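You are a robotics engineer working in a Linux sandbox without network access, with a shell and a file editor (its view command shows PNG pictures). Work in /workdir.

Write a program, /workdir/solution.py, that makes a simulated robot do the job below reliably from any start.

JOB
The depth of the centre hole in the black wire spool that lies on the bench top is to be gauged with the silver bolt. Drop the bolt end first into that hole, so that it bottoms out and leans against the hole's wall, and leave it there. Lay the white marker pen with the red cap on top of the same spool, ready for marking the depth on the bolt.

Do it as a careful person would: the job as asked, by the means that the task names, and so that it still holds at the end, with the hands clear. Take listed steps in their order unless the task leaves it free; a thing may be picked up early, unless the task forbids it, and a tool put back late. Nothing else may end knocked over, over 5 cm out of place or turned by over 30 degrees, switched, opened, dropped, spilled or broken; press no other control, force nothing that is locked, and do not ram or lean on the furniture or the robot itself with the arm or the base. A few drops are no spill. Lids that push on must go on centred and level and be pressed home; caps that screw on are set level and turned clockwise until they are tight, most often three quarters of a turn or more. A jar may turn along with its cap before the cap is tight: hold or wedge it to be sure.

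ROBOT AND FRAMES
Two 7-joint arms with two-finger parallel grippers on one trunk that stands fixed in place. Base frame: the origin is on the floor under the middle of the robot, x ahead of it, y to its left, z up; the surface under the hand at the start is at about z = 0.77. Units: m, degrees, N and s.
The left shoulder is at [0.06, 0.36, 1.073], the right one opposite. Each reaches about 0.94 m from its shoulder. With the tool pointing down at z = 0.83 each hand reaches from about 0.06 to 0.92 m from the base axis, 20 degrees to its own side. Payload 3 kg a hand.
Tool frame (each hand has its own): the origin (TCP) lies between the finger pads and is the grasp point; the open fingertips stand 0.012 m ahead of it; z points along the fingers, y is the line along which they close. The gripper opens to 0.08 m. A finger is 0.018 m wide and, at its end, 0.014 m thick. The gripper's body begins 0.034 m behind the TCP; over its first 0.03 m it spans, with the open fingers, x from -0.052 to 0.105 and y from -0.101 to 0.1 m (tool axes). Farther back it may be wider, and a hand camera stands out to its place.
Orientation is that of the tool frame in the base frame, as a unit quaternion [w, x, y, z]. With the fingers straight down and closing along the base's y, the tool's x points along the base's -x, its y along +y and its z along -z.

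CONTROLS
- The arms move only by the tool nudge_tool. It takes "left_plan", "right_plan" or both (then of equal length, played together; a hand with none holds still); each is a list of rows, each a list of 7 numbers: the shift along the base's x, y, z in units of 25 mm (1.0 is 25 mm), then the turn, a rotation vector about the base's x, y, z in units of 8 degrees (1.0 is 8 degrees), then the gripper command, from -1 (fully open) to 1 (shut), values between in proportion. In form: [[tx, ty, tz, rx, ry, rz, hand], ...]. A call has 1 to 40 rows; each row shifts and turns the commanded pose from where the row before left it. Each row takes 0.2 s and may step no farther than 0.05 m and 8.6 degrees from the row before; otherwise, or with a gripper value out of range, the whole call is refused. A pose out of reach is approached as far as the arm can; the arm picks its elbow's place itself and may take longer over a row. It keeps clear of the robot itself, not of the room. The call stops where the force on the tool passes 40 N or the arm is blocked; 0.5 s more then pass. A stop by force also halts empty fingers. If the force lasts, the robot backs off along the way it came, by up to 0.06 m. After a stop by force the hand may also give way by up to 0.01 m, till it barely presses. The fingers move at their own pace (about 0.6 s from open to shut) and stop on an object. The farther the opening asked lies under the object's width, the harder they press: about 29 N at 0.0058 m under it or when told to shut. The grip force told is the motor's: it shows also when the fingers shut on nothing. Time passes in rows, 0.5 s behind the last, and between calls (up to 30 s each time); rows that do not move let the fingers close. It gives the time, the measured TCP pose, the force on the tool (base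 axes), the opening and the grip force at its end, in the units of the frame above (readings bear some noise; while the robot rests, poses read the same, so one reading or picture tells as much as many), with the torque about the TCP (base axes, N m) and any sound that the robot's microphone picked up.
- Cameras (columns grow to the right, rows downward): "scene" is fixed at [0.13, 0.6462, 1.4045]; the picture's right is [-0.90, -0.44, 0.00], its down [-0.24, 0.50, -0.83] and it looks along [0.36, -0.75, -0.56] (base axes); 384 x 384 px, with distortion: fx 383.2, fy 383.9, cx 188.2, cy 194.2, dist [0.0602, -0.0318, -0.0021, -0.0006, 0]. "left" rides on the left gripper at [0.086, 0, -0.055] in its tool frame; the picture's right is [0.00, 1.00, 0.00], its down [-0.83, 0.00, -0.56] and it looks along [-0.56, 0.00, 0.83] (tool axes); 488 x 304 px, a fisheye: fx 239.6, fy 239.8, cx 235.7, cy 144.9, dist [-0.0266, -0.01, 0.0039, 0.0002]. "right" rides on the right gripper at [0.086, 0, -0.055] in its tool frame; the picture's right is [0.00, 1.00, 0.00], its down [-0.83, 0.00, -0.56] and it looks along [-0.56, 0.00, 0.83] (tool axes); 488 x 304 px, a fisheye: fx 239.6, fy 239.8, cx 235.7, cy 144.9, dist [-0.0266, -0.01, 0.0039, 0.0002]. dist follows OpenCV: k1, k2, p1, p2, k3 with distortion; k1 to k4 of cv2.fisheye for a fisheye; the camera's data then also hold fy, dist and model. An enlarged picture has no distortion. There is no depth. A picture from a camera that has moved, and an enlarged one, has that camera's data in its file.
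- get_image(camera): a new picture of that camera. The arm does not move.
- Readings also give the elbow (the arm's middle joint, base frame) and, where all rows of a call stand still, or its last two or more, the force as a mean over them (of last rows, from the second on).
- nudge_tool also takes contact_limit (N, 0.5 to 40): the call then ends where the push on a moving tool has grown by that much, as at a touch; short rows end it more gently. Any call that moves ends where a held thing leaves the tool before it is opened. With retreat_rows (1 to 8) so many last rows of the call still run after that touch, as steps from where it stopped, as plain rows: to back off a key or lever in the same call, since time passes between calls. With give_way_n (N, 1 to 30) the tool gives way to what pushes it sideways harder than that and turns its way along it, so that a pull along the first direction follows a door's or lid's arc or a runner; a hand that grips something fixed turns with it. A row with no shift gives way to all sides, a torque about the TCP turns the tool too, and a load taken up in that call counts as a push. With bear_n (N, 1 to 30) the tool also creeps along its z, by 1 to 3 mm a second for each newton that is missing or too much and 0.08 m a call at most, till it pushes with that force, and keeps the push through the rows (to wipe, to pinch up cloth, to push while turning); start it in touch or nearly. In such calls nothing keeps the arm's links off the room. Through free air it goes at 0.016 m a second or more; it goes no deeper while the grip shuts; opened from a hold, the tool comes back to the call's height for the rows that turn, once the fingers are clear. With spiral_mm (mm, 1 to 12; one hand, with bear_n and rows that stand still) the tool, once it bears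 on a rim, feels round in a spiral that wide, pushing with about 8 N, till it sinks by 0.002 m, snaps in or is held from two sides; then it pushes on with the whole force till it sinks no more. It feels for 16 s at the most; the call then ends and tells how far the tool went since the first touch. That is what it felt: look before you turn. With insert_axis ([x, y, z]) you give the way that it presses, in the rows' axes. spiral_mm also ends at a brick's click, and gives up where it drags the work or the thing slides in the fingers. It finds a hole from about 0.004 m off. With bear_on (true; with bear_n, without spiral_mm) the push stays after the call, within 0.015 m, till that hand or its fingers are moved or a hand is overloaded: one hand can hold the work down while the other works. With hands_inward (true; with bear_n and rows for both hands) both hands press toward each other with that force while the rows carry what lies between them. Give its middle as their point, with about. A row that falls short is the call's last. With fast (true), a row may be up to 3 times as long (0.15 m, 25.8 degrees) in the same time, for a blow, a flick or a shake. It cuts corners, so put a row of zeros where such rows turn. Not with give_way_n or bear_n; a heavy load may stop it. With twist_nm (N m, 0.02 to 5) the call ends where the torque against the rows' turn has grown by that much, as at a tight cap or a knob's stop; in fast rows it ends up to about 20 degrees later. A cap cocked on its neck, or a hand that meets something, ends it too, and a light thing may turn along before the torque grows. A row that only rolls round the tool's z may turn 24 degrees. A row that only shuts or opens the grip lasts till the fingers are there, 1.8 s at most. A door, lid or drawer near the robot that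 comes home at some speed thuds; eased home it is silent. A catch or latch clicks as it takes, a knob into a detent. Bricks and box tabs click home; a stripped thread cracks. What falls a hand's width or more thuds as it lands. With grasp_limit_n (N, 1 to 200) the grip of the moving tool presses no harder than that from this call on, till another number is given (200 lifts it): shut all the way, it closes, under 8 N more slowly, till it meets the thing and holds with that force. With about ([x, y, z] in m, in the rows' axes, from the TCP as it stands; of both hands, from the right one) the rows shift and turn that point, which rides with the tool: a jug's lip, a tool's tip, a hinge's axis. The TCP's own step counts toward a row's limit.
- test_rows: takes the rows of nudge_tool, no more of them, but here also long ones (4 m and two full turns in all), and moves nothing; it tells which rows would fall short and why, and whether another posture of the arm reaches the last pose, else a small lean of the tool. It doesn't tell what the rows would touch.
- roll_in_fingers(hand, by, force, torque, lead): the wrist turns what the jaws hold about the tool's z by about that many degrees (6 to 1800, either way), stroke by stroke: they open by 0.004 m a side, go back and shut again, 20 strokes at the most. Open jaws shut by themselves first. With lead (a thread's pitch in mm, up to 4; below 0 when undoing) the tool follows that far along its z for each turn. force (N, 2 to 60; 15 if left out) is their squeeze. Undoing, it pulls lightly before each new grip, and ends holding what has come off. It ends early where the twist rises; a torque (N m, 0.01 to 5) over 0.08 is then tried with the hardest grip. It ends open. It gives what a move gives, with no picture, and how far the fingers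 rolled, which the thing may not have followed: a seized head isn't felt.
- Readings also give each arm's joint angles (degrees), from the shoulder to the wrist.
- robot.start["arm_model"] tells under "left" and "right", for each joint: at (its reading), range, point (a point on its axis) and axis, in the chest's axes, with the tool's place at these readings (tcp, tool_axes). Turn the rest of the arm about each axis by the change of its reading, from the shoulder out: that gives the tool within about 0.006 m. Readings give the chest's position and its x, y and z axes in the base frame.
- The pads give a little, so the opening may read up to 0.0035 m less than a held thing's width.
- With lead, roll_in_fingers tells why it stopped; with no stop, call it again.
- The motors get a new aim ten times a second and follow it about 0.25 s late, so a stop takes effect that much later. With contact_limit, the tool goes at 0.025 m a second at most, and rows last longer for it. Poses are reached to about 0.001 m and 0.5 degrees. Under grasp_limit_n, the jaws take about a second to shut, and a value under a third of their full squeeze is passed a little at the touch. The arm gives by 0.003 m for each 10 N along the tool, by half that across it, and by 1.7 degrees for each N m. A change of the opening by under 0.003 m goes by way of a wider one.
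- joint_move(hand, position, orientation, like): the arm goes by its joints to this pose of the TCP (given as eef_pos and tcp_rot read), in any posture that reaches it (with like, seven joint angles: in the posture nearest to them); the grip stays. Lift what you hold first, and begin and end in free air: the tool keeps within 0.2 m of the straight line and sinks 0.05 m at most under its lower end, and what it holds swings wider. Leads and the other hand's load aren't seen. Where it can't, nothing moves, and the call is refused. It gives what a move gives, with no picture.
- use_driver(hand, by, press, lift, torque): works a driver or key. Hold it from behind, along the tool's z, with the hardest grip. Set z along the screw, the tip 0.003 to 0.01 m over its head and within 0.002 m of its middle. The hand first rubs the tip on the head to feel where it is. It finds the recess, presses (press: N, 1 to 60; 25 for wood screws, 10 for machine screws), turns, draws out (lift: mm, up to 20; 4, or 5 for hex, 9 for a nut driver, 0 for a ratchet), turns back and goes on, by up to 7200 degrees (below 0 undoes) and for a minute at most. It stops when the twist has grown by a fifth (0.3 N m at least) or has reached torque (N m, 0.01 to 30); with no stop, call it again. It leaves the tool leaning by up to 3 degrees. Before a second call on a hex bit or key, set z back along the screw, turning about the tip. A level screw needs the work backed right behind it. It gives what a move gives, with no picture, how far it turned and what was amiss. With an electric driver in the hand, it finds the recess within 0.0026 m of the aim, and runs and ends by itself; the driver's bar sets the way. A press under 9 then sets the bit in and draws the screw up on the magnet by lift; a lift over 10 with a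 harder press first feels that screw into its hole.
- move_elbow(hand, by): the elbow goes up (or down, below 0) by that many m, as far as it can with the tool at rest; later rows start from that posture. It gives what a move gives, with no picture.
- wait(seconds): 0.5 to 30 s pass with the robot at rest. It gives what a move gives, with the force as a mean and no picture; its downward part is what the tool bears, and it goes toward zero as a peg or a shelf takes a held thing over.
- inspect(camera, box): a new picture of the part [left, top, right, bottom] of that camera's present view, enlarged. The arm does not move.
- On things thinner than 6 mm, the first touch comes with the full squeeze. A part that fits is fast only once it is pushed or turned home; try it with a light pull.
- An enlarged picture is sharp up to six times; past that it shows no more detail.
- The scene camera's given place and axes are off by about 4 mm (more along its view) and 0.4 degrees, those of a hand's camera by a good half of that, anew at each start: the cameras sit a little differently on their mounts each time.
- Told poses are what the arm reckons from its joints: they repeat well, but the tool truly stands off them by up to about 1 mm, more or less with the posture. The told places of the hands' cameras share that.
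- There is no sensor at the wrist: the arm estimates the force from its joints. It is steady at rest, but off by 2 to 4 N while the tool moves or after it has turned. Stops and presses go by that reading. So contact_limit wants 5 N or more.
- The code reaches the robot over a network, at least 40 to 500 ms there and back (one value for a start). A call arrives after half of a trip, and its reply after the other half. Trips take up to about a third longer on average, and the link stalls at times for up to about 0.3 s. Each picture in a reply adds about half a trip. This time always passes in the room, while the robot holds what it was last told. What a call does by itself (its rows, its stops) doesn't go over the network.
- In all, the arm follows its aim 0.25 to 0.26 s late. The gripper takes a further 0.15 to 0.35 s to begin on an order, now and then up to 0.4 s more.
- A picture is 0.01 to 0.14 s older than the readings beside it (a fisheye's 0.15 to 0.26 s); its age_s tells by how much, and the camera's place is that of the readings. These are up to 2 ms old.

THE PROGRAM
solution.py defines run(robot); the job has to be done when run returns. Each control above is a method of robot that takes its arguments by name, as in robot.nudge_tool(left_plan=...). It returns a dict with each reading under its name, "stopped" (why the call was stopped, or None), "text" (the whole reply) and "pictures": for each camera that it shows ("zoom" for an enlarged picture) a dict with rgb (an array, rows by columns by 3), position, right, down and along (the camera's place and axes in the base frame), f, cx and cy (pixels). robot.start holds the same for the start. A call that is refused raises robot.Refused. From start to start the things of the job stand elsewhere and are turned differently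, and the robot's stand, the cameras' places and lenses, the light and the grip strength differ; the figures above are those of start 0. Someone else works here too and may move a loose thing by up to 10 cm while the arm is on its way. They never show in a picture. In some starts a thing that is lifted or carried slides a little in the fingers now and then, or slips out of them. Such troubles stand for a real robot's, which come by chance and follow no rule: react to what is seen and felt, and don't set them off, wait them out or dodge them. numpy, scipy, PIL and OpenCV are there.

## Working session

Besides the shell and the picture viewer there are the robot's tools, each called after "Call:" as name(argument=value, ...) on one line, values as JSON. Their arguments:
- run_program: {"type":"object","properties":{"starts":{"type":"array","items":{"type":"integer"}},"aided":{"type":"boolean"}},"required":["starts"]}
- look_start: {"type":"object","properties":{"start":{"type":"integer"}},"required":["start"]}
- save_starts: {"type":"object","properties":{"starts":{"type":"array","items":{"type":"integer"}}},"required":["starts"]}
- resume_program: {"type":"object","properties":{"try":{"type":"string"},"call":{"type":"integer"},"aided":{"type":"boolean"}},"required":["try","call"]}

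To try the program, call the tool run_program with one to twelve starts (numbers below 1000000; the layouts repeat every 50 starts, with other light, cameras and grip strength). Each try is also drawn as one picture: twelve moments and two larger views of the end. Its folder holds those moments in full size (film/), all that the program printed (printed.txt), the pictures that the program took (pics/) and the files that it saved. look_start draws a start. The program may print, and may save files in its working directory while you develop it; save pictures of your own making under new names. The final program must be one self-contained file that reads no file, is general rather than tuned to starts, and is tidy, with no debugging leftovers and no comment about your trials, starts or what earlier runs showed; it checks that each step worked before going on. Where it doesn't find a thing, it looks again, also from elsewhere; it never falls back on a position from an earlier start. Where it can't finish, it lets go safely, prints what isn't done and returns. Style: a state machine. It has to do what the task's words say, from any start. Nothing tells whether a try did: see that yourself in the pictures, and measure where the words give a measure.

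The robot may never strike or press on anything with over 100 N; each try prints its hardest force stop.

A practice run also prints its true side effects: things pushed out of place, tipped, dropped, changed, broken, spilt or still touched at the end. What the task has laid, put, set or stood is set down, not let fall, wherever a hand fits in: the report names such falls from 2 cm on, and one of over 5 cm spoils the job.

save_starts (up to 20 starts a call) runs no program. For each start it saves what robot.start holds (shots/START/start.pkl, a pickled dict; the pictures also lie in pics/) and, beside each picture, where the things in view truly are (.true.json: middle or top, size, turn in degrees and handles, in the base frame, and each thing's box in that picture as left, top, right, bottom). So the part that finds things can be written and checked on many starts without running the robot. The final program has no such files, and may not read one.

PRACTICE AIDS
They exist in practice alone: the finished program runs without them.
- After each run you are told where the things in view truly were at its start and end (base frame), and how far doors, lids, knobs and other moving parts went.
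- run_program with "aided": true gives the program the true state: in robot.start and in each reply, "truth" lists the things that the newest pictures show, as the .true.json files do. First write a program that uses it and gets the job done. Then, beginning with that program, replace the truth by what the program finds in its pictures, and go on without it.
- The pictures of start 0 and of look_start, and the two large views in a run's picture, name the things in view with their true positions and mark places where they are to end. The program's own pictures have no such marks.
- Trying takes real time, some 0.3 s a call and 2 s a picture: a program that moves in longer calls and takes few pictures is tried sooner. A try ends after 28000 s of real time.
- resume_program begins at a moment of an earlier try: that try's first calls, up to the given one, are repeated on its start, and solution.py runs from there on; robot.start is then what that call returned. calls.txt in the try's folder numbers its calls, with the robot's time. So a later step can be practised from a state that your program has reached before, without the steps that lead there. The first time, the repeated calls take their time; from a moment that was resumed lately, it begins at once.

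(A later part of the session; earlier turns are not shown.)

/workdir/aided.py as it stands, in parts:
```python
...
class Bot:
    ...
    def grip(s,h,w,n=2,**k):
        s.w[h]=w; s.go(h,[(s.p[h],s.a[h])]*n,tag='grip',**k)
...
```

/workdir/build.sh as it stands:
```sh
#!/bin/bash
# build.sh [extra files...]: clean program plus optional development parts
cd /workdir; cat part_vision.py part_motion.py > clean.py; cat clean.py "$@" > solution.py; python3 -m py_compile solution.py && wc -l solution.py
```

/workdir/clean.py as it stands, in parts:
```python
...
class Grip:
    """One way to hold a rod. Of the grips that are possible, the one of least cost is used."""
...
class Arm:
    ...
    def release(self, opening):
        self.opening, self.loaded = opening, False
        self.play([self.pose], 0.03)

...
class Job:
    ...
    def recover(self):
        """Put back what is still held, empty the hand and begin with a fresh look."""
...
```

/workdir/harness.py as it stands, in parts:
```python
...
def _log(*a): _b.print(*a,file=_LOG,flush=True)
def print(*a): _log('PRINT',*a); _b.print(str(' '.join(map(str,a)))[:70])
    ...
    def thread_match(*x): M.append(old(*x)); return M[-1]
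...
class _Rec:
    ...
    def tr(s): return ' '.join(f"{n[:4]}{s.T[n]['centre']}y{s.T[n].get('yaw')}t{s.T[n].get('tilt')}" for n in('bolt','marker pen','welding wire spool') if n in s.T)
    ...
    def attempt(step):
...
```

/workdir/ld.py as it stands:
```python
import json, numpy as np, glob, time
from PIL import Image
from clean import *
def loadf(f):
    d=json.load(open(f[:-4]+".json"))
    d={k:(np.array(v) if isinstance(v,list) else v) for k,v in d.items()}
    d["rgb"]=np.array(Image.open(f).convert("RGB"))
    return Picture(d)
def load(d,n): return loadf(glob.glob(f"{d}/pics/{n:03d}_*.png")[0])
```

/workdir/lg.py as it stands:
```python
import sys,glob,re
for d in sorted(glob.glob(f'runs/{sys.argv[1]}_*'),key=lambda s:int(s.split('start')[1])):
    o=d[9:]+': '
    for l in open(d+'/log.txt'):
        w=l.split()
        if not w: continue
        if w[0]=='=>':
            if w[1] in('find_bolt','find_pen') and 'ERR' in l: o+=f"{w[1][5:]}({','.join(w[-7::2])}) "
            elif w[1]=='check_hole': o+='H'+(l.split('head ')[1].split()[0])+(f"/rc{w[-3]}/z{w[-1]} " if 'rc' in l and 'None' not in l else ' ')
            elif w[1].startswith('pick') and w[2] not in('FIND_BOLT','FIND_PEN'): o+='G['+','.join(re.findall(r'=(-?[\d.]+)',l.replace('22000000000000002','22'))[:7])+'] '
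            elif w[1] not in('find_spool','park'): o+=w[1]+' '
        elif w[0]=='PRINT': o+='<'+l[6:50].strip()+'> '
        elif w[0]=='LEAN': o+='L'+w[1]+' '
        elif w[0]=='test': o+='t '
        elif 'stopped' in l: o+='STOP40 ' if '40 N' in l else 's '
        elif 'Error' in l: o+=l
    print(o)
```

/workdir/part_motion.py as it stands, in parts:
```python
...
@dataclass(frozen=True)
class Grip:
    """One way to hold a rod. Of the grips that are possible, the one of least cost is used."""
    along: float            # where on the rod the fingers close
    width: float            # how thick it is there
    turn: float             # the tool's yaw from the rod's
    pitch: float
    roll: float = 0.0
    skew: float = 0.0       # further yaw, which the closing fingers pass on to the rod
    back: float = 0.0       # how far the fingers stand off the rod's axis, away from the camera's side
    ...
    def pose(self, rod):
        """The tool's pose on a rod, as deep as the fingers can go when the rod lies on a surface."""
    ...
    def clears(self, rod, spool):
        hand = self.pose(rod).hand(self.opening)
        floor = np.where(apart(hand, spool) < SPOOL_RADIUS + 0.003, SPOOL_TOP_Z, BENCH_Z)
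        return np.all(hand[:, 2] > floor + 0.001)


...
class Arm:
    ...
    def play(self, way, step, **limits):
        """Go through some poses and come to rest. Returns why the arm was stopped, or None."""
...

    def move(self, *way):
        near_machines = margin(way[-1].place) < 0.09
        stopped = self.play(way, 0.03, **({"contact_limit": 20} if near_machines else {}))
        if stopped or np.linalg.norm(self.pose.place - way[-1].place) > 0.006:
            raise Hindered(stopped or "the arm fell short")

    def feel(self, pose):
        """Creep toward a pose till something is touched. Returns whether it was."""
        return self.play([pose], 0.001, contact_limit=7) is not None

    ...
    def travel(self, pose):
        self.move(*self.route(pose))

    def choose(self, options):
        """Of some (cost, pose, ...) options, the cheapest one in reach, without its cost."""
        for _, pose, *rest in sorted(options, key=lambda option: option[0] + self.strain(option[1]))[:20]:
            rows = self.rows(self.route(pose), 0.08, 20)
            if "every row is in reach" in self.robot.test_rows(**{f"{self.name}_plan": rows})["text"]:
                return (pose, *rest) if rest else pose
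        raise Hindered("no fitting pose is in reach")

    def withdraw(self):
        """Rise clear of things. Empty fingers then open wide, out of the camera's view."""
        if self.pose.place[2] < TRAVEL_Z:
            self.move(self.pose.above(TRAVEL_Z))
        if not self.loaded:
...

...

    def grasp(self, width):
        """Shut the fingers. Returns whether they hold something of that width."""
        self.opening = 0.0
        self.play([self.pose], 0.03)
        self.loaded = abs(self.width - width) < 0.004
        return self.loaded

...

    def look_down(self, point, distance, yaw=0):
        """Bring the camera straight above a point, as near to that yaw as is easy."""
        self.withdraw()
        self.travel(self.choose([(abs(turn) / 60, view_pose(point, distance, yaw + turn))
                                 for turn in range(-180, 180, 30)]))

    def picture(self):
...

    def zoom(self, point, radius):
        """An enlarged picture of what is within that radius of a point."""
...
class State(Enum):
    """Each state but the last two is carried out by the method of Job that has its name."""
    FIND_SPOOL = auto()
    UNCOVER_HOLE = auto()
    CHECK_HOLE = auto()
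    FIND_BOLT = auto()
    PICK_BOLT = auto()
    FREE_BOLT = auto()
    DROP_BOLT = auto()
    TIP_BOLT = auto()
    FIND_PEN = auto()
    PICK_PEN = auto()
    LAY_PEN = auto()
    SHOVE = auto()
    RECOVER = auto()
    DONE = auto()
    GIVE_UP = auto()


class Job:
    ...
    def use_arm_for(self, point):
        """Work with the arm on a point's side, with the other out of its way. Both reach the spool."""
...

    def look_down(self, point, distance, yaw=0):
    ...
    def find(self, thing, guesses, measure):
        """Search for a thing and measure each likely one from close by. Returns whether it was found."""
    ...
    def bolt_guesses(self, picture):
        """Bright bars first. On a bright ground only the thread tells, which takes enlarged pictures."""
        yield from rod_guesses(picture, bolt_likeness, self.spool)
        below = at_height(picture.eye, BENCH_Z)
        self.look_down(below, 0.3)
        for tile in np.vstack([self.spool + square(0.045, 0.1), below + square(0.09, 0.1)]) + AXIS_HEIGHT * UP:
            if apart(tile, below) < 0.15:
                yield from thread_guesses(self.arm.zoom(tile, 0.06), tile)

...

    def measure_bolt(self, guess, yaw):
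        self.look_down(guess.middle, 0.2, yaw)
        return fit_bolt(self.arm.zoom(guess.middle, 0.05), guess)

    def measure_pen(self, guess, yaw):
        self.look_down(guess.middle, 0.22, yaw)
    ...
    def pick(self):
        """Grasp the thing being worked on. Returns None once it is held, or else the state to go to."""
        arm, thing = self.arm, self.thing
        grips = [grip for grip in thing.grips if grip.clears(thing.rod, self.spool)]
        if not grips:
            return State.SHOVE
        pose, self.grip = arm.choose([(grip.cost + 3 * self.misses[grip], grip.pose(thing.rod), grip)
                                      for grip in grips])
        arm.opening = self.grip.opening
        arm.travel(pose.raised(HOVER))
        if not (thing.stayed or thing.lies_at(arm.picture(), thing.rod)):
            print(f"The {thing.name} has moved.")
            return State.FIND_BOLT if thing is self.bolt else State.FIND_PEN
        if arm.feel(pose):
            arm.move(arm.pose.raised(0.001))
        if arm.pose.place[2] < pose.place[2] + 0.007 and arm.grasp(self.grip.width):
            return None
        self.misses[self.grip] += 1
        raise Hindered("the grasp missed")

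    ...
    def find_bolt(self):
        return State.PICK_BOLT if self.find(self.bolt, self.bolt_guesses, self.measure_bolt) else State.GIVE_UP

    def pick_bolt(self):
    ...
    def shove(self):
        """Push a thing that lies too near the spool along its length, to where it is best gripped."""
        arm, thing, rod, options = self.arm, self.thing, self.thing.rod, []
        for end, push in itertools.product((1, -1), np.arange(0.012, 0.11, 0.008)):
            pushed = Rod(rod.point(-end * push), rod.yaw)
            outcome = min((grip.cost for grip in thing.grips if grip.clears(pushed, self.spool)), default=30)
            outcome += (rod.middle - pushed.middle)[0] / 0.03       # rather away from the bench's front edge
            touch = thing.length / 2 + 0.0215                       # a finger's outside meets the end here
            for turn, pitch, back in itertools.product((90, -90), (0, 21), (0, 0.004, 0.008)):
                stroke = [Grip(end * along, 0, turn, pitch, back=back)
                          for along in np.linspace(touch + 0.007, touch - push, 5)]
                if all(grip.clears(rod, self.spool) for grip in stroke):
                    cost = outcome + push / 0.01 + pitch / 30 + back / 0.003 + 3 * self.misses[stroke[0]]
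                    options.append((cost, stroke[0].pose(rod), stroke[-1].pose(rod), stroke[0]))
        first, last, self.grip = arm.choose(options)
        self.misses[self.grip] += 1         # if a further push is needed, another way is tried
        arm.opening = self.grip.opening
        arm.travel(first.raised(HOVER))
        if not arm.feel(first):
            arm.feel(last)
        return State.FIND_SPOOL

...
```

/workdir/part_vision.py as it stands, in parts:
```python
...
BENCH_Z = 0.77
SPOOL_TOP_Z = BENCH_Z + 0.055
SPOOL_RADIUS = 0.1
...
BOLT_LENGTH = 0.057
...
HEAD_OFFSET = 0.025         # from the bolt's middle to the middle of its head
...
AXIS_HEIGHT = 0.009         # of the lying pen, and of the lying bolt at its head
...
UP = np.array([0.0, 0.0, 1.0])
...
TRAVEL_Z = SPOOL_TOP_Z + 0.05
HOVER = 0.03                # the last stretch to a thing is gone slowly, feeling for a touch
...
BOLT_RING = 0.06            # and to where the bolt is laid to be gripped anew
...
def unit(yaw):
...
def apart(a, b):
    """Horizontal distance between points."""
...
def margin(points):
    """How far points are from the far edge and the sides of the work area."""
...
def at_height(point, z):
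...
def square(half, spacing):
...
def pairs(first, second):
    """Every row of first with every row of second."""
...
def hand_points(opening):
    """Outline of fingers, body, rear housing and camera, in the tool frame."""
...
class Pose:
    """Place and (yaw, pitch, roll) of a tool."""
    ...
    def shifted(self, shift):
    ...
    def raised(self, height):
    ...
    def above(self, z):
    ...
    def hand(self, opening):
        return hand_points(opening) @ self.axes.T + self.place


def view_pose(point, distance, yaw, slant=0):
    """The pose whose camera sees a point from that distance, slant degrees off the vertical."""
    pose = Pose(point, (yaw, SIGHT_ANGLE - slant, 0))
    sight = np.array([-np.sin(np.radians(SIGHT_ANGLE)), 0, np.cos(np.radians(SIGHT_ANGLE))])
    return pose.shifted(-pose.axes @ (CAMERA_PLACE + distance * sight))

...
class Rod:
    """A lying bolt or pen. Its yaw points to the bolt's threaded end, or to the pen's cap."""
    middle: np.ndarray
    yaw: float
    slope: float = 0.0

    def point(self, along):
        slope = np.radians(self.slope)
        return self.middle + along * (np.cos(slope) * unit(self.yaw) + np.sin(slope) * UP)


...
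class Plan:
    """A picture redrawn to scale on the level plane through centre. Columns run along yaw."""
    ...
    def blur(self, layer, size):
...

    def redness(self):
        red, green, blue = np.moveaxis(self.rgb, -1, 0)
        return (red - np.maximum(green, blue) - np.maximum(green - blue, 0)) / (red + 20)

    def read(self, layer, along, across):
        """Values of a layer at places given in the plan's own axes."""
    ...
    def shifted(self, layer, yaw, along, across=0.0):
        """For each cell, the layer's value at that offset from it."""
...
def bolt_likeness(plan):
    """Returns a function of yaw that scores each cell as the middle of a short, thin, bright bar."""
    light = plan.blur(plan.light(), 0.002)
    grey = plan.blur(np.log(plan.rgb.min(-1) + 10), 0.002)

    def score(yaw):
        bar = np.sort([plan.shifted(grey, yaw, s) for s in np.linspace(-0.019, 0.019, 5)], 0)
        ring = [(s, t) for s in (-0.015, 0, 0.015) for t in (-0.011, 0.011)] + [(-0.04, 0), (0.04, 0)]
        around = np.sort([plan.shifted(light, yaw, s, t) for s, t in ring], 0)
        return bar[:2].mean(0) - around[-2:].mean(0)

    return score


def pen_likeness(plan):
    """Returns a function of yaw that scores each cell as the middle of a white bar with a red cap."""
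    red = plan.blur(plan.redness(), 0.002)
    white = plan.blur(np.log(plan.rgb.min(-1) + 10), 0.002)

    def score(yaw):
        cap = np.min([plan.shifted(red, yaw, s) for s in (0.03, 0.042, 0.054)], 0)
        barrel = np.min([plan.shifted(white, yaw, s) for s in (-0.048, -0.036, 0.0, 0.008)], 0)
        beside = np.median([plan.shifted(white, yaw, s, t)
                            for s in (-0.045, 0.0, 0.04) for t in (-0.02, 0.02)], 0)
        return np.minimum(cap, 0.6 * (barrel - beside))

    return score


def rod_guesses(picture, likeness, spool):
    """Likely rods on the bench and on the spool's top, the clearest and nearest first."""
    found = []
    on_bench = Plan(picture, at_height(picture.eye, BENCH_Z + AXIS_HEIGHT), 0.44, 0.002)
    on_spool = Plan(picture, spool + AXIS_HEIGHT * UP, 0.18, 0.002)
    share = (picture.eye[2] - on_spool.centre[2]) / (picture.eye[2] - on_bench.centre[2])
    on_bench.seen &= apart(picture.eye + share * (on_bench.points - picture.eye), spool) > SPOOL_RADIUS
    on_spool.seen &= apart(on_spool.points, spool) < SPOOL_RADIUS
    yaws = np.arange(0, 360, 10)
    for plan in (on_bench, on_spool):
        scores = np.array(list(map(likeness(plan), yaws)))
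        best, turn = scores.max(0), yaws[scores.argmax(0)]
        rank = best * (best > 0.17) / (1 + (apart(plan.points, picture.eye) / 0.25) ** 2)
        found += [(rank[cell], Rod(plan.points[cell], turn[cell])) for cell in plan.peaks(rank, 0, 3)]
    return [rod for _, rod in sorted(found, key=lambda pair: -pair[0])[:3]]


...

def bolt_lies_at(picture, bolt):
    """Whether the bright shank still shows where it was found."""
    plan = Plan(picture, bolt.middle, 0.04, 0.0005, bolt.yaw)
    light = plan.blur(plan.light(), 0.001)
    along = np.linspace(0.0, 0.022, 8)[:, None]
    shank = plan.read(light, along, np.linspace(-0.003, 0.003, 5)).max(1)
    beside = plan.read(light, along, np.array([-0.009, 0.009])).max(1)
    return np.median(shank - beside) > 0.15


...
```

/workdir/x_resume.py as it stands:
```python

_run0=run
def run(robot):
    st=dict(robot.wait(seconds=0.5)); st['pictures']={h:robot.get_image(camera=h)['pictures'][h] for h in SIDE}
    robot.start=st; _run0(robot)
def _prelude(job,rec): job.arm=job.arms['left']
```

```bash
cd /workdir && python3 - <<'E'
def sub(path, pairs):
    s=open(path).read()
    for a,b,*n in pairs:
        assert s.count(a)==(n[0] if n else 1),(a,s.count(a))
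        s=s.replace(a,b)
    open(path,'w').write(s)
both=open('part_vision.py').read()
print('Grip in vision' , 'class Grip' in both)
sub('part_vision.py',[
('''        return hand_points(opening) @ self.axes.T + self.place
''','''        return hand_points(opening) @ self.axes.T + self.place

    def clears(self, opening, spool):
        """Whether the hand stays off the bench and the spool."""
        hand = self.hand(opening)
        floor = np.where(apart(hand, spool) < SPOOL_RADIUS + 0.003, SPOOL_TOP_Z, BENCH_Z)
        return np.all(hand[:, 2] > floor + 0.001)
'''),
('"""A lying bolt or pen. Its yaw','"""A bolt or a pen. Its yaw'),
('''    def redness(self):
''','''    def whiteness(self):
        return np.log(self.rgb.min(-1) + 10)

    def redness(self):
'''),
('plan.blur(np.log(plan.rgb.min(-1) + 10), 0.002)','plan.blur(plan.whiteness(), 0.002)',2),
('''def pen_likeness(plan):
''','''def top_likeness(plan):
    """Returns a function of yaw that scores each cell as the bright top of a bolt that stands on end."""
    light = plan.blur(plan.light(), 0.002)
    grey = plan.blur(plan.whiteness(), 0.003)

    def score(yaw):     # the rest of the bolt may show in the ring's gap
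        return grey - np.max([plan.shifted(light, yaw + turn, 0.016) for turn in range(-135, 136, 45)], 0)

    return score


def pen_likeness(plan):
'''),
('def rod_guesses(picture, likeness, spool):','def rod_guesses(picture, likeness, spool, height=AXIS_HEIGHT):'),
('at_height(picture.eye, BENCH_Z + AXIS_HEIGHT), 0.44','at_height(picture.eye, BENCH_Z + height), 0.44'),
('Plan(picture, spool + AXIS_HEIGHT * UP, 0.18','Plan(picture, spool + height * UP, 0.18'),
('''def bolt_lies_at(picture, bolt):
''','''def bolt_stands_at(picture, bolt):
    """Whether a slanted, enlarged picture shows upright thread at a guess."""
    middles, axes = pairs(bolt.middle - 0.008 * UP + square(0.006, 0.002), UP[None])
    return thread_match(picture, middles, axes).max() > 0.25


def bolt_lies_at(picture, bolt):
'''),
])
gp='part_vision.py' if 'class Grip' in both else 'part_motion.py'
sub(gp,[('''        hand = self.pose(rod).hand(self.opening)
        floor = np.where(apart(hand, spool) < SPOOL_RADIUS + 0.003, SPOOL_TOP_Z, BENCH_Z)
        return np.all(hand[:, 2] > floor + 0.001)
''','''        return self.pose(rod).clears(self.opening, spool)
''')])
sub('part_motion.py',[
('''    def move(self, *way):
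        near_machines = margin(way[-1].place) < 0.09
        stopped = self.play(way, 0.03, **({"contact_limit": 20} if near_machines else {}))
''','''    def move(self, *way, wary=False):
        near_machines = margin(way[-1].place) < 0.09
        stopped = self.play(way, 0.03, **({"contact_limit": 20} if wary or near_machines else {}))
'''),
('''    def choose(self, options):
''','''    def approach(self, pose):
        """Come to hover over a pose, warily from the height at which things may be met."""
        hover = pose.raised(HOVER)
        self.travel(hover.above(TRAVEL_Z))
        self.move(hover, wary=True)

    def choose(self, options):
'''),
('arm.travel(pose.raised(HOVER))','arm.approach(pose)',3),
('arm.travel(first.raised(HOVER))','arm.approach(first)'),
('''    def look_down(self, point, distance, yaw=0):
        """Bring the camera straight above a point, as near to that yaw as is easy."""
        self.withdraw()
        self.travel(self.choose([(abs(turn) / 60, view_pose(point, distance, yaw + turn))
''','''    def look_down(self, point, distance, yaw=0, slant=0):
        """Bring the camera above a point, as near to that yaw as is easy."""
        self.withdraw()
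        self.travel(self.choose([(abs(turn) / 60, view_pose(point, distance, yaw + turn, slant))
'''),
('''    def look_down(self, point, distance, yaw=0):
        self.use_arm_for(point)
        self.arm.look_down(point, distance, yaw)
''','''    def look_down(self, point, distance, yaw=0, slant=0):
        self.use_arm_for(point)
        self.arm.look_down(point, distance, yaw, slant)
'''),
('''    PICK_BOLT = auto()
''','''    TOPPLE_BOLT = auto()
    PICK_BOLT = auto()
'''),
('''        """Bright bars first. On a bright ground only the thread tells, which takes enlarged pictures."""
        yield from rod_guesses(picture, bolt_likeness, self.spool)
''','''        """Bright bars and spots first. On a bright ground only the thread tells, in enlarged pictures."""
        yield from rod_guesses(picture, bolt_likeness, self.spool)
        for top in rod_guesses(picture, top_likeness, self.spool, BOLT_LENGTH)[:1]:
            yield Rod(top.middle - BOLT_LENGTH / 2 * UP, 0, slope=90)
'''),
('''    def measure_bolt(self, guess, yaw):
''','''    def measure_bolt(self, guess, yaw):
        if guess.slope:
            self.look_down(guess.middle, 0.18, yaw, slant=34)
            return guess if bolt_stands_at(self.arm.zoom(guess.middle, 0.04), guess) else None
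'''),
('''        return State.PICK_BOLT if self.find(self.bolt, self.bolt_guesses, self.measure_bolt) else State.GIVE_UP
''','''        if not self.find(self.bolt, self.bolt_guesses, self.measure_bolt):
            return State.GIVE_UP
        return State.TOPPLE_BOLT if self.bolt.rod.slope else State.PICK_BOLT

    def topple_bolt(self):
        """Push over a bolt that stands on end outside the hole, toward where it has room to lie."""
        arm, top, options = self.arm, self.bolt.rod.point(HEAD_OFFSET), []
        ring = BOLT_RING if apart(top, self.spool) < SPOOL_RADIUS else 2 * SPOOL_RADIUS
        for way, turn in itertools.product(range(0, 360, 15), range(0, 360, 90)):
            first = Pose(top - 0.032 * unit(way), (way + turn, 0, 0))
            last = first.shifted(0.042 * unit(way))
            if first.clears(0, self.spool) and last.clears(0, self.spool):
                fallen = top + np.outer((0.5, 1, 1.3), BOLT_LENGTH * unit(way))
                cost = abs(apart(fallen, self.spool) - ring).mean() / (0.1 * ring)
                options.append((cost - 2 * unit(way)[0], first, last))
        arm.push(*arm.choose(options), opening=0.0)
        return State.FIND_SPOOL
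'''),
('''    def grasp(self, width):
''','''    def push(self, first, last, opening):
        """Lower the empty fingers to one pose and, unless they meet something, creep to another."""
        self.opening = opening
        self.approach(first)
        if not self.feel(first):
            self.feel(last)

    def grasp(self, width):
'''),
('''        arm.opening = self.grip.opening
        arm.approach(first)
        if not arm.feel(first):
            arm.feel(last)
''','''        arm.push(first, last, self.grip.opening)
'''),
])
E
./build.sh harness.py x_resume.py; python3 - <<'E'
from ld import *
S=np.array([.53,-.05,.825]); B=np.array([.55,-.016,.854])
for f in sorted(glob.glob("runs/025_start14228/pics/*_left.png")+glob.glob("runs/025_start14228/pics/*_right.png")):
    n=int(f.split('/')[-1][:3])
    if n<62: continue
    p=loadf(f); t=time.time()
    gs=rod_guesses(p,top_likeness,S,BOLT_LENGTH)
    print(n,p.eye.round(2),f"off {apart(p.eye,B):.2f}",[(int(apart(g.middle,B)*1e3),g.middle.round(2).tolist()) for g in gs],round(time.time()-t,1))
E
cat x_place.py
```

```text
Grip in vision False
1139 solution.py
62 [ 0.53 -0.05  1.11] off 0.04 [(6, [0.55, -0.02, 0.88]), (217, [0.73, -0.14, 0.83]), (253, [0.54, -0.27, 0.83])] 0.3
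78 [0.53 0.01 1.11] off 0.03 [(6, [0.55, -0.02, 0.88]), (164, [0.71, -0.02, 0.83]), (186, [0.66, -0.16, 0.83])] 0.2
119 [0.46 0.22 1.18] off 0.25 [(6, [0.55, -0.02, 0.88]), (372, [0.65, 0.34, 0.83]), (81, [0.63, -0.0, 0.83])] 0.2
134 [0.62 0.12 1.18] off 0.15 [(7, [0.55, -0.02, 0.88]), (176, [0.73, -0.02, 0.83]), (63, [0.49, -0.0, 0.88])] 0.2
163 [0.62 0.4  1.18] off 0.42 [(422, [0.68, 0.39, 0.83]), (371, [0.67, 0.34, 0.83]), (306, [0.68, 0.26, 0.83])] 0.2
178 [0.38 0.05 1.18] off 0.18 [(6, [0.55, -0.02, 0.88]), (123, [0.52, -0.14, 0.88]), (250, [0.52, -0.27, 0.83])] 0.2
200 [0.38 0.42 1.18] off 0.47 [(371, [0.64, 0.34, 0.83]), (215, [0.55, 0.2, 0.83]), (413, [0.66, 0.38, 0.83])] 0.2
216 [ 0.46 -0.22  1.18] off 0.22 [(278, [0.53, -0.29, 0.83]), (296, [0.48, -0.3, 0.83]), (6, [0.55, -0.02, 0.88])] 0.2
242 [ 0.62 -0.12  1.18] off 0.13 [(6, [0.55, -0.02, 0.88]), (267, [0.55, -0.28, 0.83]), (282, [0.77, -0.19, 0.83])] 0.2
269 [ 0.62 -0.4   1.18] off 0.39 [(298, [0.55, -0.31, 0.83]), (311, [0.5, -0.32, 0.83]), (399, [0.74, -0.36, 0.83])] 0.2
294 [ 0.38 -0.05  1.18] off 0.17 [(6, [0.55, -0.02, 0.88]), (283, [0.47, -0.29, 0.83]), (265, [0.52, -0.28, 0.83])] 0.2
314 [ 0.38 -0.42  1.18] off 0.44 [(300, [0.53, -0.32, 0.83]), (321, [0.47, -0.33, 0.83]), (343, [0.43, -0.34, 0.83])] 0.2


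def _prelude(job,rec):
    """Put a thing in an awkward place with the robot itself, then let the program carry on."""
    p0=np.array(rec.T['welding wire spool']['centre']); b0=np.array(rec.T['bolt']['centre']) if 'bolt' in rec.T else None
    kind=min(_KINDS,key=lambda k:apart(_KINDS[k],b0)); _log('KIND',kind); _b.print('KIND',kind)
    for s in(job.find_spool,job.check_hole): job.attempt(s)
    S=job.spool; pen=kind.startswith('pen'); th=job.pen if pen else job.bolt; G=th.grips
    for i in range(8):
        if not pen: th.grips=SPARE_GRIPS
        job.attempt(job.find_pen if pen else job.find_bolt); job.attempt(job.pick_pen if pen else job.pick_bolt); th.grips=G
        arm=job.arm
        if not arm.loaded: job.recover(); continue
        g=job.grip; r=th.rod; out=bearing(r.middle-S); low=at_height(S,.779)
        try:
            if kind=='label': job.lay_on_spool(.062,lambda p:-50*Plan(job.spool_view,p,.02,.002).light().mean())
            elif kind=='plate': job.set_down(g.pose(Rod(at_height(rec.T['aluminium test plate']['centre'],.785),r.yaw)))
            elif kind=='across': job.set_down(g.pose(Rod(S+.009*UP+.012*unit(r.yaw+90),r.yaw)))
            elif kind=='penprop':
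                y=min((out,out+180),key=lambda y:arm.strain(g.pose(Rod(r.middle,y)))); sl=-32 if y==out else 32
                p=g.pose(Rod(at_height(S+.134*unit(out),.8145),y,sl)); arm.travel(p.raised(.04)); arm.feel(p); arm.release(.03)
            elif kind in('penside','boltside'):
                t=90 if pen else 118
                y=min((out+t,out+t+180),key=lambda y:arm.strain(g.pose(Rod(r.middle,y))))
                job.set_down(g.pose(Rod(low+.215*unit(out),y))); arm.withdraw()
                h=Grip(0,0.02 if pen else .004,0,30)
                if arm.strain(h.pose(Rod(low+.2*unit(out),out)))>4: h=replace(h,turn=180,pitch=-27)
                arm.opening=h.opening; arm.travel(h.pose(Rod(low+.25*unit(out),out)).raised(.003)); arm.play([h.pose(Rod(low+(.127 if pen else .118)*unit(out),out))],.004,contact_limit=8)
            break
        except Hindered as e: _log('prelude',e); job.recover()
    _log('=> PLACED x',rec.tr())
_KINDS={'label':(.495,.348),'plate':(.58,.248),'across':(.477,.295),'penprop':(.589,.243),'penside':(.523,.202),'boltside':(.439,.268)}
```

Call:
resume_program(try="025_start14228", call=47, aided=true)

```text
start 14228: the program ran to its end; ended at 355 s after 126 calls; force stops 0; side effects: none; picture: runs/027_start14228/film.png
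truly, at the start (base frame, m): bolt middle [0.467, 0.081, 0.779], turned 7.0 degrees; welding wire spool middle [0.53, -0.05, 0.797], turned -90.0 degrees; marker pen middle [0.492, -0.307, 0.779], turned -168.0 degrees; abrasive sponge middle [0.665, -0.32, 0.786]; aluminium test plate middle [0.73, 0.175, 0.773], turned -92.0 degrees; torch trigger middle [0.757, -0.233, 0.788], slid to -0.0 (shut 0.0, open 0.005); welding torch middle [0.761, -0.201, 0.788], turned -145.0 degrees; gas nozzle middle [0.75, -0.038, 0.788], turned -145.0 degrees; pliers middle [0.672, 0.41, 0.778], turned -94.0 degrees; wire brush middle [0.775, 0.4, 0.79], turned -86.0 degrees
truly, at the end (base frame, m): bolt middle [0.527, -0.046, 0.799], turned -71.0 degrees; welding wire spool middle [0.53, -0.05, 0.797], turned -90.0 degrees; marker pen middle [0.542, -0.091, 0.834], turned -165.0 degrees; pliers middle [0.672, 0.41, 0.778], turned -94.0 degrees; abrasive sponge middle [0.665, -0.32, 0.786]
truly, parts that move: torch trigger slides from 0 (shut) to 5 (open) mm: -0 at the start, -0 to -0 on the way, -0 at the end; front push clamp lever turns from 0 (shut) to 72 (open) degrees: -0 at the start, -0 to -0 on the way, -0 at the end; front push clamp link turns from 0 (shut) to 36 (open) degrees: -0 at the start, -0 to -0 on the way, -0 at the end
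Done: the bolt leans in the hole and the pen lies on the spool.
```

```bash
cd /workdir && python3 lg.py 027; grep -A8 "STATE topple" runs/027_start14228/log.txt | cut -c1-230; cat > x_stand.py <<'E'


def _prelude(job,rec):
    """Stand the bolt on end with the robot itself, then let the program carry on."""
    b0=np.array(rec.T['bolt']['centre'])
    kind=min(_KINDS,key=lambda k:apart(_KINDS[k][0],b0)); _log('KIND',kind); _b.print('KIND',kind)
    _,ring,az,up=_KINDS[kind]
    for s in(job.find_spool,job.check_hole): job.attempt(s)
    th=job.bolt; G=th.grips
    for i in range(8):
        th.grips=[Grip(0.003-HEAD_OFFSET,.018,0,-30)] if up else [Grip(.022,.009,180,-30)]
        job.attempt(job.find_bolt); job.attempt(job.pick_bolt); th.grips=G
        arm=job.arm; S=job.spool
        if not arm.loaded: job.recover(); continue
        g=job.grip
        try:
            mid=at_height(S+ring*unit(az),(.825 if ring<.1 else .77)+.027)
            opts=[]
            for y in range(0,360,20):
                p=g.pose(Rod(mid,y,-86 if up else 94))
                if p.clears(.03,S): opts.append((0,p))
            p=arm.choose(opts)
            arm.move(arm.pose.above(.93),p.above(.93),p.raised(.02)); arm.play([p.raised(-.004)],.0005,contact_limit=5)
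            arm.release(g.width+.003); arm.release(g.width+.025); arm.move(arm.pose.raised(.12))
            job.thing.last_place=mid
            arm.look_down(mid,.3); arm.picture()
            if rec.T['bolt']['centre'][2]>mid[2]-.008: break
        except Hindered as e: _log('prelude',e); job.recover()
    _log('=> PLACED x',rec.tr()); _b.print('PLACED',rec.T['bolt']['centre'])
_KINDS={'spool_head':((.495,.348),.06,120,0),'spool_edge':((.58,.248),.088,60,1),'bench_up':((.477,.295),.28,90,1),'bench_head':((.589,.243),.25,100,0),'foot_up':((.523,.202),.125,90,1),'spool_head2':((.439,.268),.04,200,0)}
E
./build.sh harness.py x_stand.py
```

```text
start14228: L@0.20 HNone bolt(-3.1,1.7,-0.5,-80.0) topple_bolt L90@0.83 HNone bolt(-1.1,0.0,0.0,1.0) G[-0.022,0.018,0,-15,0.0,0.0,0.0] drop_bolt L26@0.52 H14.6/rc5.0/z0.799 pen(0.9,2.2,0.0,0.0) G[0,0.017,180,0,0,0.0,0.0] lay_pen L22@0.53 H11.0/rc5.0/z0.799 pen(1.3,1.6,0.0,-0.4) <Done: the bolt leans in the hole and the pen> 
STATE topple_bolt
  mv 133.9 l 11  [0.525, 0.0034, 0.9091] w 0.0 F [-0.4, 2.1, -0.4] [-11, 29, 51, 118, -31, 47, 13]  | bolt[0.55, -0.016, 0.854]y80.0t86 mark[0.492, -0.307, 0.779]y-168.0t0 weld[0.53, -0.05, 0.797]y-90.0t0
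  mv 135.1 l 3 feel [0.5256, 0.004, 0.9082] w 0.0 F [1.3, -0.7, -0.8] [-11, 29, 51, 118, -31, 47, 13]  | bolt[0.55, -0.016, 0.854]y80.0t86 mark[0.492, -0.307, 0.779]y-168.0t0 weld[0.53, -0.05, 0.797]y-90.0t0
  mv 142.1 l 32 feel [0.5258, 0.0035, 0.8784] w 0.0 F [0.6, -1.8, 2.3] [-9, 32, 48, 118, -34, 45, 15]  | bolt[0.55, -0.016, 0.854]y80.0t86 mark[0.492, -0.307, 0.779]y-168.0t0 weld[0.53, -0.05, 0.797]y-90.0t0
  mv 150.7 l 40 feel [0.5539, -0.0238, 0.8784] w 0.0 F [0.7, -0.6, -2.1] [-4, 38, 45, 108, -35, 49, 15]  | bolt[0.552, -0.053, 0.834]y93.0t0 mark[0.492, -0.307, 0.779]y-168.0t0 weld[0.53, -0.05, 0.797]y-90.0t0
  mv 152.1 l 4 feel [0.5546, -0.0249, 0.8784] w 0.0 F [-0.4, -0.2, -0.4] [-3, 38, 45, 108, -35, 49, 15]  | bolt[0.552, -0.053, 0.834]y93.0t0 mark[0.492, -0.307, 0.779]y-168.0t0 weld[0.53, -0.05, 0.797]y-90.0t0
=> topple_bolt FIND_SPOOL 
STATE find_spool
  mv 156.5 l 15  [0.5763, -0.0244, 1.0223] w 0.08 F [-1.6, 2.5, -0.8] [-4, 34, 44, 88, 0, 77, 67]  | bolt[0.552, -0.053, 0.834]y93.0t0 mark[0.492, -0.307, 0.779]y-168.0t0 weld[0.53, -0.05, 0.797]y-90.0t0
1163 solution.py
```

Call:
run_program(starts=[2,7,8,9,14,47], aided=true)

```text
start 2: the program ran to its end; ended at 342 s after 160 calls; force stops 0; side effects: none; picture: runs/028_start2/film.png
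truly, at the start (base frame, m): bolt middle [0.495, 0.348, 0.779], turned 92.0 degrees; welding wire spool middle [0.53, 0.05, 0.797], turned -90.0 degrees; marker pen middle [0.529, -0.137, 0.779], turned 63.0 degrees; abrasive sponge middle [0.665, -0.22, 0.786]; torch trigger middle [0.757, -0.133, 0.788], slid to -0.0 (shut 0.0, open 0.005); welding torch middle [0.761, -0.101, 0.788], turned -145.0 degrees; aluminium test plate middle [0.73, 0.275, 0.773], turned -92.0 degrees; gas nozzle middle [0.75, 0.062, 0.788], turned -145.0 degrees; pliers middle [0.672, 0.509, 0.778], turned -94.0 degrees; wire brush middle [0.775, 0.5, 0.79], turned -86.0 degrees
truly, at the end (base frame, m): bolt middle [0.524, 0.058, 0.798], turned -49.0 degrees; welding wire spool middle [0.53, 0.05, 0.797], turned -90.0 degrees; marker pen middle [0.567, 0.027, 0.834], turned 60.0 degrees; pliers middle [0.672, 0.509, 0.778], turned -94.0 degrees
truly, parts that move: torch trigger slides from 0 (shut) to 5 (open) mm: -0 at the start, -0 to -0 on the way, -0 at the end; front push clamp lever turns from 0 (shut) to 72 (open) degrees: -0 at the start, -0 to -0 on the way, -0 at the end; front push clamp link turns from 0 (shut) to 36 (open) degrees: -0 at the start, -0 to -0 on the way, -0 at the end; arc switch turns from 0 (shut) to 60 (open) degrees: 0 at the start, 0 to 0 on the way, 0 at the end; front push clamp plunger slides from 0 (shut) to 35 (open) mm: 0.7 at the start, 0.7 to 0.7 on the way, 0.7 at the end
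KIND spool_head
PLACED [0.502, 0.102, 0.853]
Done: the bolt leans in the hole and the pen lies on the spool.

start 7: the program ran to its end; ended at 399 s after 160 calls; force stops 0; side effects: none; picture: runs/028_start7/film.png
truly, at the start (base frame, m): bolt middle [0.58, 0.248, 0.779], turned 122.0 degrees; welding wire spool middle [0.41, 0.032, 0.797], turned 86.0 degrees; marker pen middle [0.428, -0.269, 0.779], turned -26.0 degrees; abrasive sponge middle [0.615, -0.27, 0.786]; aluminium test plate middle [0.68, 0.225, 0.773], turned -92.0 degrees; torch trigger middle [0.707, -0.183, 0.788], slid to -0.0 (shut 0.0, open 0.005); welding torch middle [0.711, -0.151, 0.788], turned -145.0 degrees; front push clamp lever middle [0.927, 0.093, 0.969], turned to -0.0 degrees (shut 0.0, open 72.0); wire brush middle [0.725, 0.45, 0.79], turned -86.0 degrees; rusty steel flat bar middle [0.8, 0.315, 0.772], turned -90.0 degrees; front push clamp link middle [0.939, 0.093, 0.938], turned to -0.0 degrees (shut 0.0, open 36.0); gas nozzle middle [0.7, 0.012, 0.788], turned -145.0 degrees; pliers middle [0.622, 0.46, 0.778], turned -94.0 degrees
truly, at the end (base frame, m): bolt middle [0.412, 0.037, 0.799], turned -77.0 degrees; welding wire spool middle [0.41, 0.032, 0.797], turned 86.0 degrees; marker pen middle [0.409, -0.013, 0.834], turned 0.0 degrees; pliers middle [0.622, 0.46, 0.778], turned -94.0 degrees; abrasive sponge middle [0.615, -0.27, 0.786]; arc switch middle [0.688, 0.635, 0.832], turned to 0.0 degrees (shut 0.0, open 60.0)
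truly, parts that move: torch trigger slides from 0 (shut) to 5 (open) mm: -0 at the start, -0 to -0 on the way, -0 at the end; front push clamp lever turns from 0 (shut) to 72 (open) degrees: -0 at the start, -0 to -0 on the way, -0 at the end; front push clamp link turns from 0 (shut) to 36 (open) degrees: -0 at the start, -0 to -0 on the way, -0 at the end; arc switch turns from 0 (shut) to 60 (open) degrees: 0 at the start, 0 to 0 on the way, 0 at the end; front push clamp plunger slides from 0 (shut) to 35 (open) mm: 0.7 at the start, 0.7 to 0.7 on the way, 0.7 at the end
KIND spool_edge
PLACED [0.452, 0.111, 0.854]
Done: the bolt leans in the hole and the pen lies on the spool.

start 8: the program ran to its end; ended at 339 s after 163 calls; force stops 0; side effects: none; picture: runs/028_start8/film.png
truly, at the start (base frame, m): bolt middle [0.477, 0.295, 0.779], turned -90.0 degrees; welding wire spool middle [0.53, 0.0, 0.797], turned -90.0 degrees; marker pen middle [0.509, -0.19, 0.779], turned -143.0 degrees; pliers middle [0.672, 0.459, 0.778], turned -94.0 degrees; abrasive sponge middle [0.665, -0.27, 0.786]; wire brush middle [0.775, 0.45, 0.79], turned -86.0 degrees; aluminium test plate middle [0.73, 0.225, 0.773], turned -92.0 degrees; torch trigger middle [0.757, -0.183, 0.788], slid to -0.0 (shut 0.0, open 0.005); welding torch middle [0.761, -0.151, 0.788], turned -145.0 degrees; arc switch middle [0.738, 0.635, 0.832], turned to 0.0 degrees (shut 0.0, open 60.0); rusty steel flat bar middle [0.85, 0.315, 0.772], turned -90.0 degrees
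truly, at the end (base frame, m): bolt middle [0.534, -0.006, 0.799], turned 109.0 degrees; welding wire spool middle [0.53, 0.0, 0.797], turned -90.0 degrees; marker pen middle [0.498, 0.033, 0.834], turned -135.0 degrees; pliers middle [0.672, 0.459, 0.778], turned -94.0 degrees
truly, parts that move: torch trigger slides from 0 (shut) to 5 (open) mm: -0 at the start, -0 to -0 on the way, -0 at the end; arc switch turns from 0 (shut) to 60 (open) degrees: 0 at the start, 0 to 0 on the way, 0 at the end; front push clamp lever turns from 0 (shut) to 72 (open) degrees: -0 at the start, -0 to -0 on the way, -0 at the end; front push clamp plunger slides from 0 (shut) to 35 (open) mm: 0.7 at the start, 0.7 to 0.7 on the way, 0.7 at the end
KIND bench_up
PLACED [0.529, 0.279, 0.799]
Done: the bolt leans in the hole and the pen lies on the spool.

start 9: the program ran to its end; ended at 607 s after 410 calls; force stops 0; side effects: bolt on the floor; picture: runs/028_start9/film.png
truly, at the start (base frame, m): bolt middle [0.589, 0.243, 0.779], turned 0.0 degrees; welding wire spool middle [0.45, 0.045, 0.797], turned -2.0 degrees; marker pen middle [0.521, -0.206, 0.779], turned 126.0 degrees; abrasive sponge middle [0.665, -0.27, 0.786]; torch trigger middle [0.757, -0.183, 0.788], slid to -0.0 (shut 0.0, open 0.005); welding torch middle [0.761, -0.151, 0.788], turned -145.0 degrees; aluminium test plate middle [0.73, 0.225, 0.773], turned -92.0 degrees; gas nozzle middle [0.75, 0.012, 0.788], turned -145.0 degrees; pliers middle [0.672, 0.459, 0.778], turned -94.0 degrees; wire brush middle [0.775, 0.45, 0.79], turned -86.0 degrees
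truly, at the end (base frame, m): welding wire spool middle [0.45, 0.045, 0.797], turned -2.0 degrees; marker pen middle [0.521, -0.206, 0.779], turned 126.0 degrees; pliers middle [0.672, 0.459, 0.778], turned -94.0 degrees
truly, parts that move: torch trigger slides from 0 (shut) to 5 (open) mm: -0 at the start, -0 to -0 on the way, -0 at the end; front push clamp lever turns from 0 (shut) to 72 (open) degrees: -0 at the start, -0 to -0 on the way, -0 at the end; front push clamp link turns from 0 (shut) to 36 (open) degrees: -0 at the start, -0 to -0 on the way, -0 at the end; arc switch turns from 0 (shut) to 60 (open) degrees: 0 at the start, 0 to 0 on the way, 0 at the end; work lamp switch turns from 0 (shut) to 60 (open) degrees: 60 at the start, 60 to 60 on the way, 60 at the end; front push clamp plunger slides from 0 (shut) to 35 (open) mm: 0.7 at the start, 0.7 to 0.7 on the way, 0.7 at the end; anti spatter bottle trigger turns from 0 (shut) to 20 (open) degrees: -0 at the start, -0 to -0 on the way, -0 at the end
KIND bench_head
PLACED [0.405, 0.295, 0.798]
drop_bolt: the held thing slipped out
The bolt is nowhere to be seen.
Not done: the bolt is not seen to lean in the hole.
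Not done: the pen is not seen to lie on the spool.

start 14: the program ran to its end; ended at 394 s after 192 calls; force stops 0; side effects: none; picture: runs/028_start14/film.png
truly, at the start (base frame, m): bolt middle [0.523, 0.202, 0.779], turned 17.0 degrees; welding wire spool middle [0.48, -0.05, 0.797], turned -90.0 degrees; marker pen middle [0.435, -0.34, 0.779], turned -8.0 degrees; abrasive sponge middle [0.615, -0.32, 0.786]; torch trigger middle [0.707, -0.233, 0.788], slid to -0.0 (shut 0.0, open 0.005); aluminium test plate middle [0.68, 0.175, 0.773], turned -92.0 degrees; welding torch middle [0.711, -0.201, 0.788], turned -145.0 degrees; pliers middle [0.622, 0.409, 0.778], turned -94.0 degrees; wire brush middle [0.725, 0.4, 0.79], turned -86.0 degrees
truly, at the end (base frame, m): bolt middle [0.472, -0.055, 0.799], turned 55.0 degrees; welding wire spool middle [0.48, -0.05, 0.797], turned -90.0 degrees; marker pen middle [0.511, -0.082, 0.834], turned 45.0 degrees; pliers middle [0.622, 0.409, 0.778], turned -94.0 degrees; abrasive sponge middle [0.615, -0.32, 0.786]; arc switch middle [0.688, 0.585, 0.832], turned to 0.0 degrees (shut 0.0, open 60.0)
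truly, parts that move: torch trigger slides from 0 (shut) to 5 (open) mm: -0 at the start, -0 to -0 on the way, -0 at the end; arc switch turns from 0 (shut) to 60 (open) degrees: 0 at the start, 0 to 0 on the way, 0 at the end; front push clamp link turns from 0 (shut) to 36 (open) degrees: -0 at the start, -0 to -0 on the way, -0 at the end; front push clamp plunger slides from 0 (shut) to 35 (open) mm: 0.7 at the start, 0.7 to 0.7 on the way, 0.7 at the end
KIND foot_up
PLACED [0.481, 0.074, 0.799]
Done: the bolt leans in the hole and the pen lies on the spool.

start 47: the program ran to its end; ended at 657 s after 405 calls; force stops 0; side effects: none; picture: runs/028_start47/film.png
truly, at the start (base frame, m): bolt middle [0.439, 0.268, 0.779], turned -130.0 degrees; welding wire spool middle [0.405, 0.017, 0.797], turned 4.0 degrees; marker pen middle [0.408, -0.164, 0.779], turned -8.0 degrees; abrasive sponge middle [0.615, -0.27, 0.786]; torch trigger middle [0.707, -0.183, 0.788], slid to -0.0 (shut 0.0, open 0.005); welding torch middle [0.711, -0.151, 0.788], turned -145.0 degrees; aluminium test plate middle [0.68, 0.225, 0.773], turned -92.0 degrees; pliers middle [0.622, 0.459, 0.778], turned -94.0 degrees; wire brush middle [0.725, 0.45, 0.79], turned -86.0 degrees; gas nozzle middle [0.7, 0.012, 0.788], turned -145.0 degrees; rusty steel flat bar middle [0.8, 0.315, 0.772], turned -90.0 degrees
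truly, at the end (base frame, m): bolt middle [0.405, 0.028, 0.798], turned 79.0 degrees; welding wire spool middle [0.405, 0.017, 0.797], turned 4.0 degrees; marker pen middle [0.407, -0.039, 0.833], turned -1.0 degrees; pliers middle [0.622, 0.459, 0.778], turned -94.0 degrees; abrasive sponge middle [0.615, -0.27, 0.786]; arc switch middle [0.688, 0.635, 0.832], turned to 0.0 degrees (shut 0.0, open 60.0)
truly, parts that move: torch trigger slides from 0 (shut) to 5 (open) mm: -0 at the start, -0 to -0 on the way, -0 at the end; arc switch turns from 0 (shut) to 60 (open) degrees: 0 at the start, 0 to 0 on the way, 0 at the end; front push clamp lever turns from 0 (shut) to 72 (open) degrees: -0 at the start, -0 to -0 on the way, -0 at the end; front push clamp link turns from 0 (shut) to 36 (open) degrees: -0 at the start, -0 to -0 on the way, -0 at the end; front push clamp plunger slides from 0 (shut) to 35 (open) mm: 0.7 at the start, 0.7 to 0.7 on the way, 0.7 at the end; work lamp switch turns from 0 (shut) to 60 (open) degrees: 60 at the start, 60 to 60 on the way, 60 at the end; anti spatter bottle trigger turns from 0 (shut) to 20 (open) degrees: -0 at the start, -0 to -0 on the way, -0 at the end
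KIND spool_head2
PLACED [0.369, 0.002, 0.853]
The bolt is nowhere to be seen.
Not done: the bolt is not seen to lean in the hole.
Not done: the pen is not seen to lie on the spool.
```

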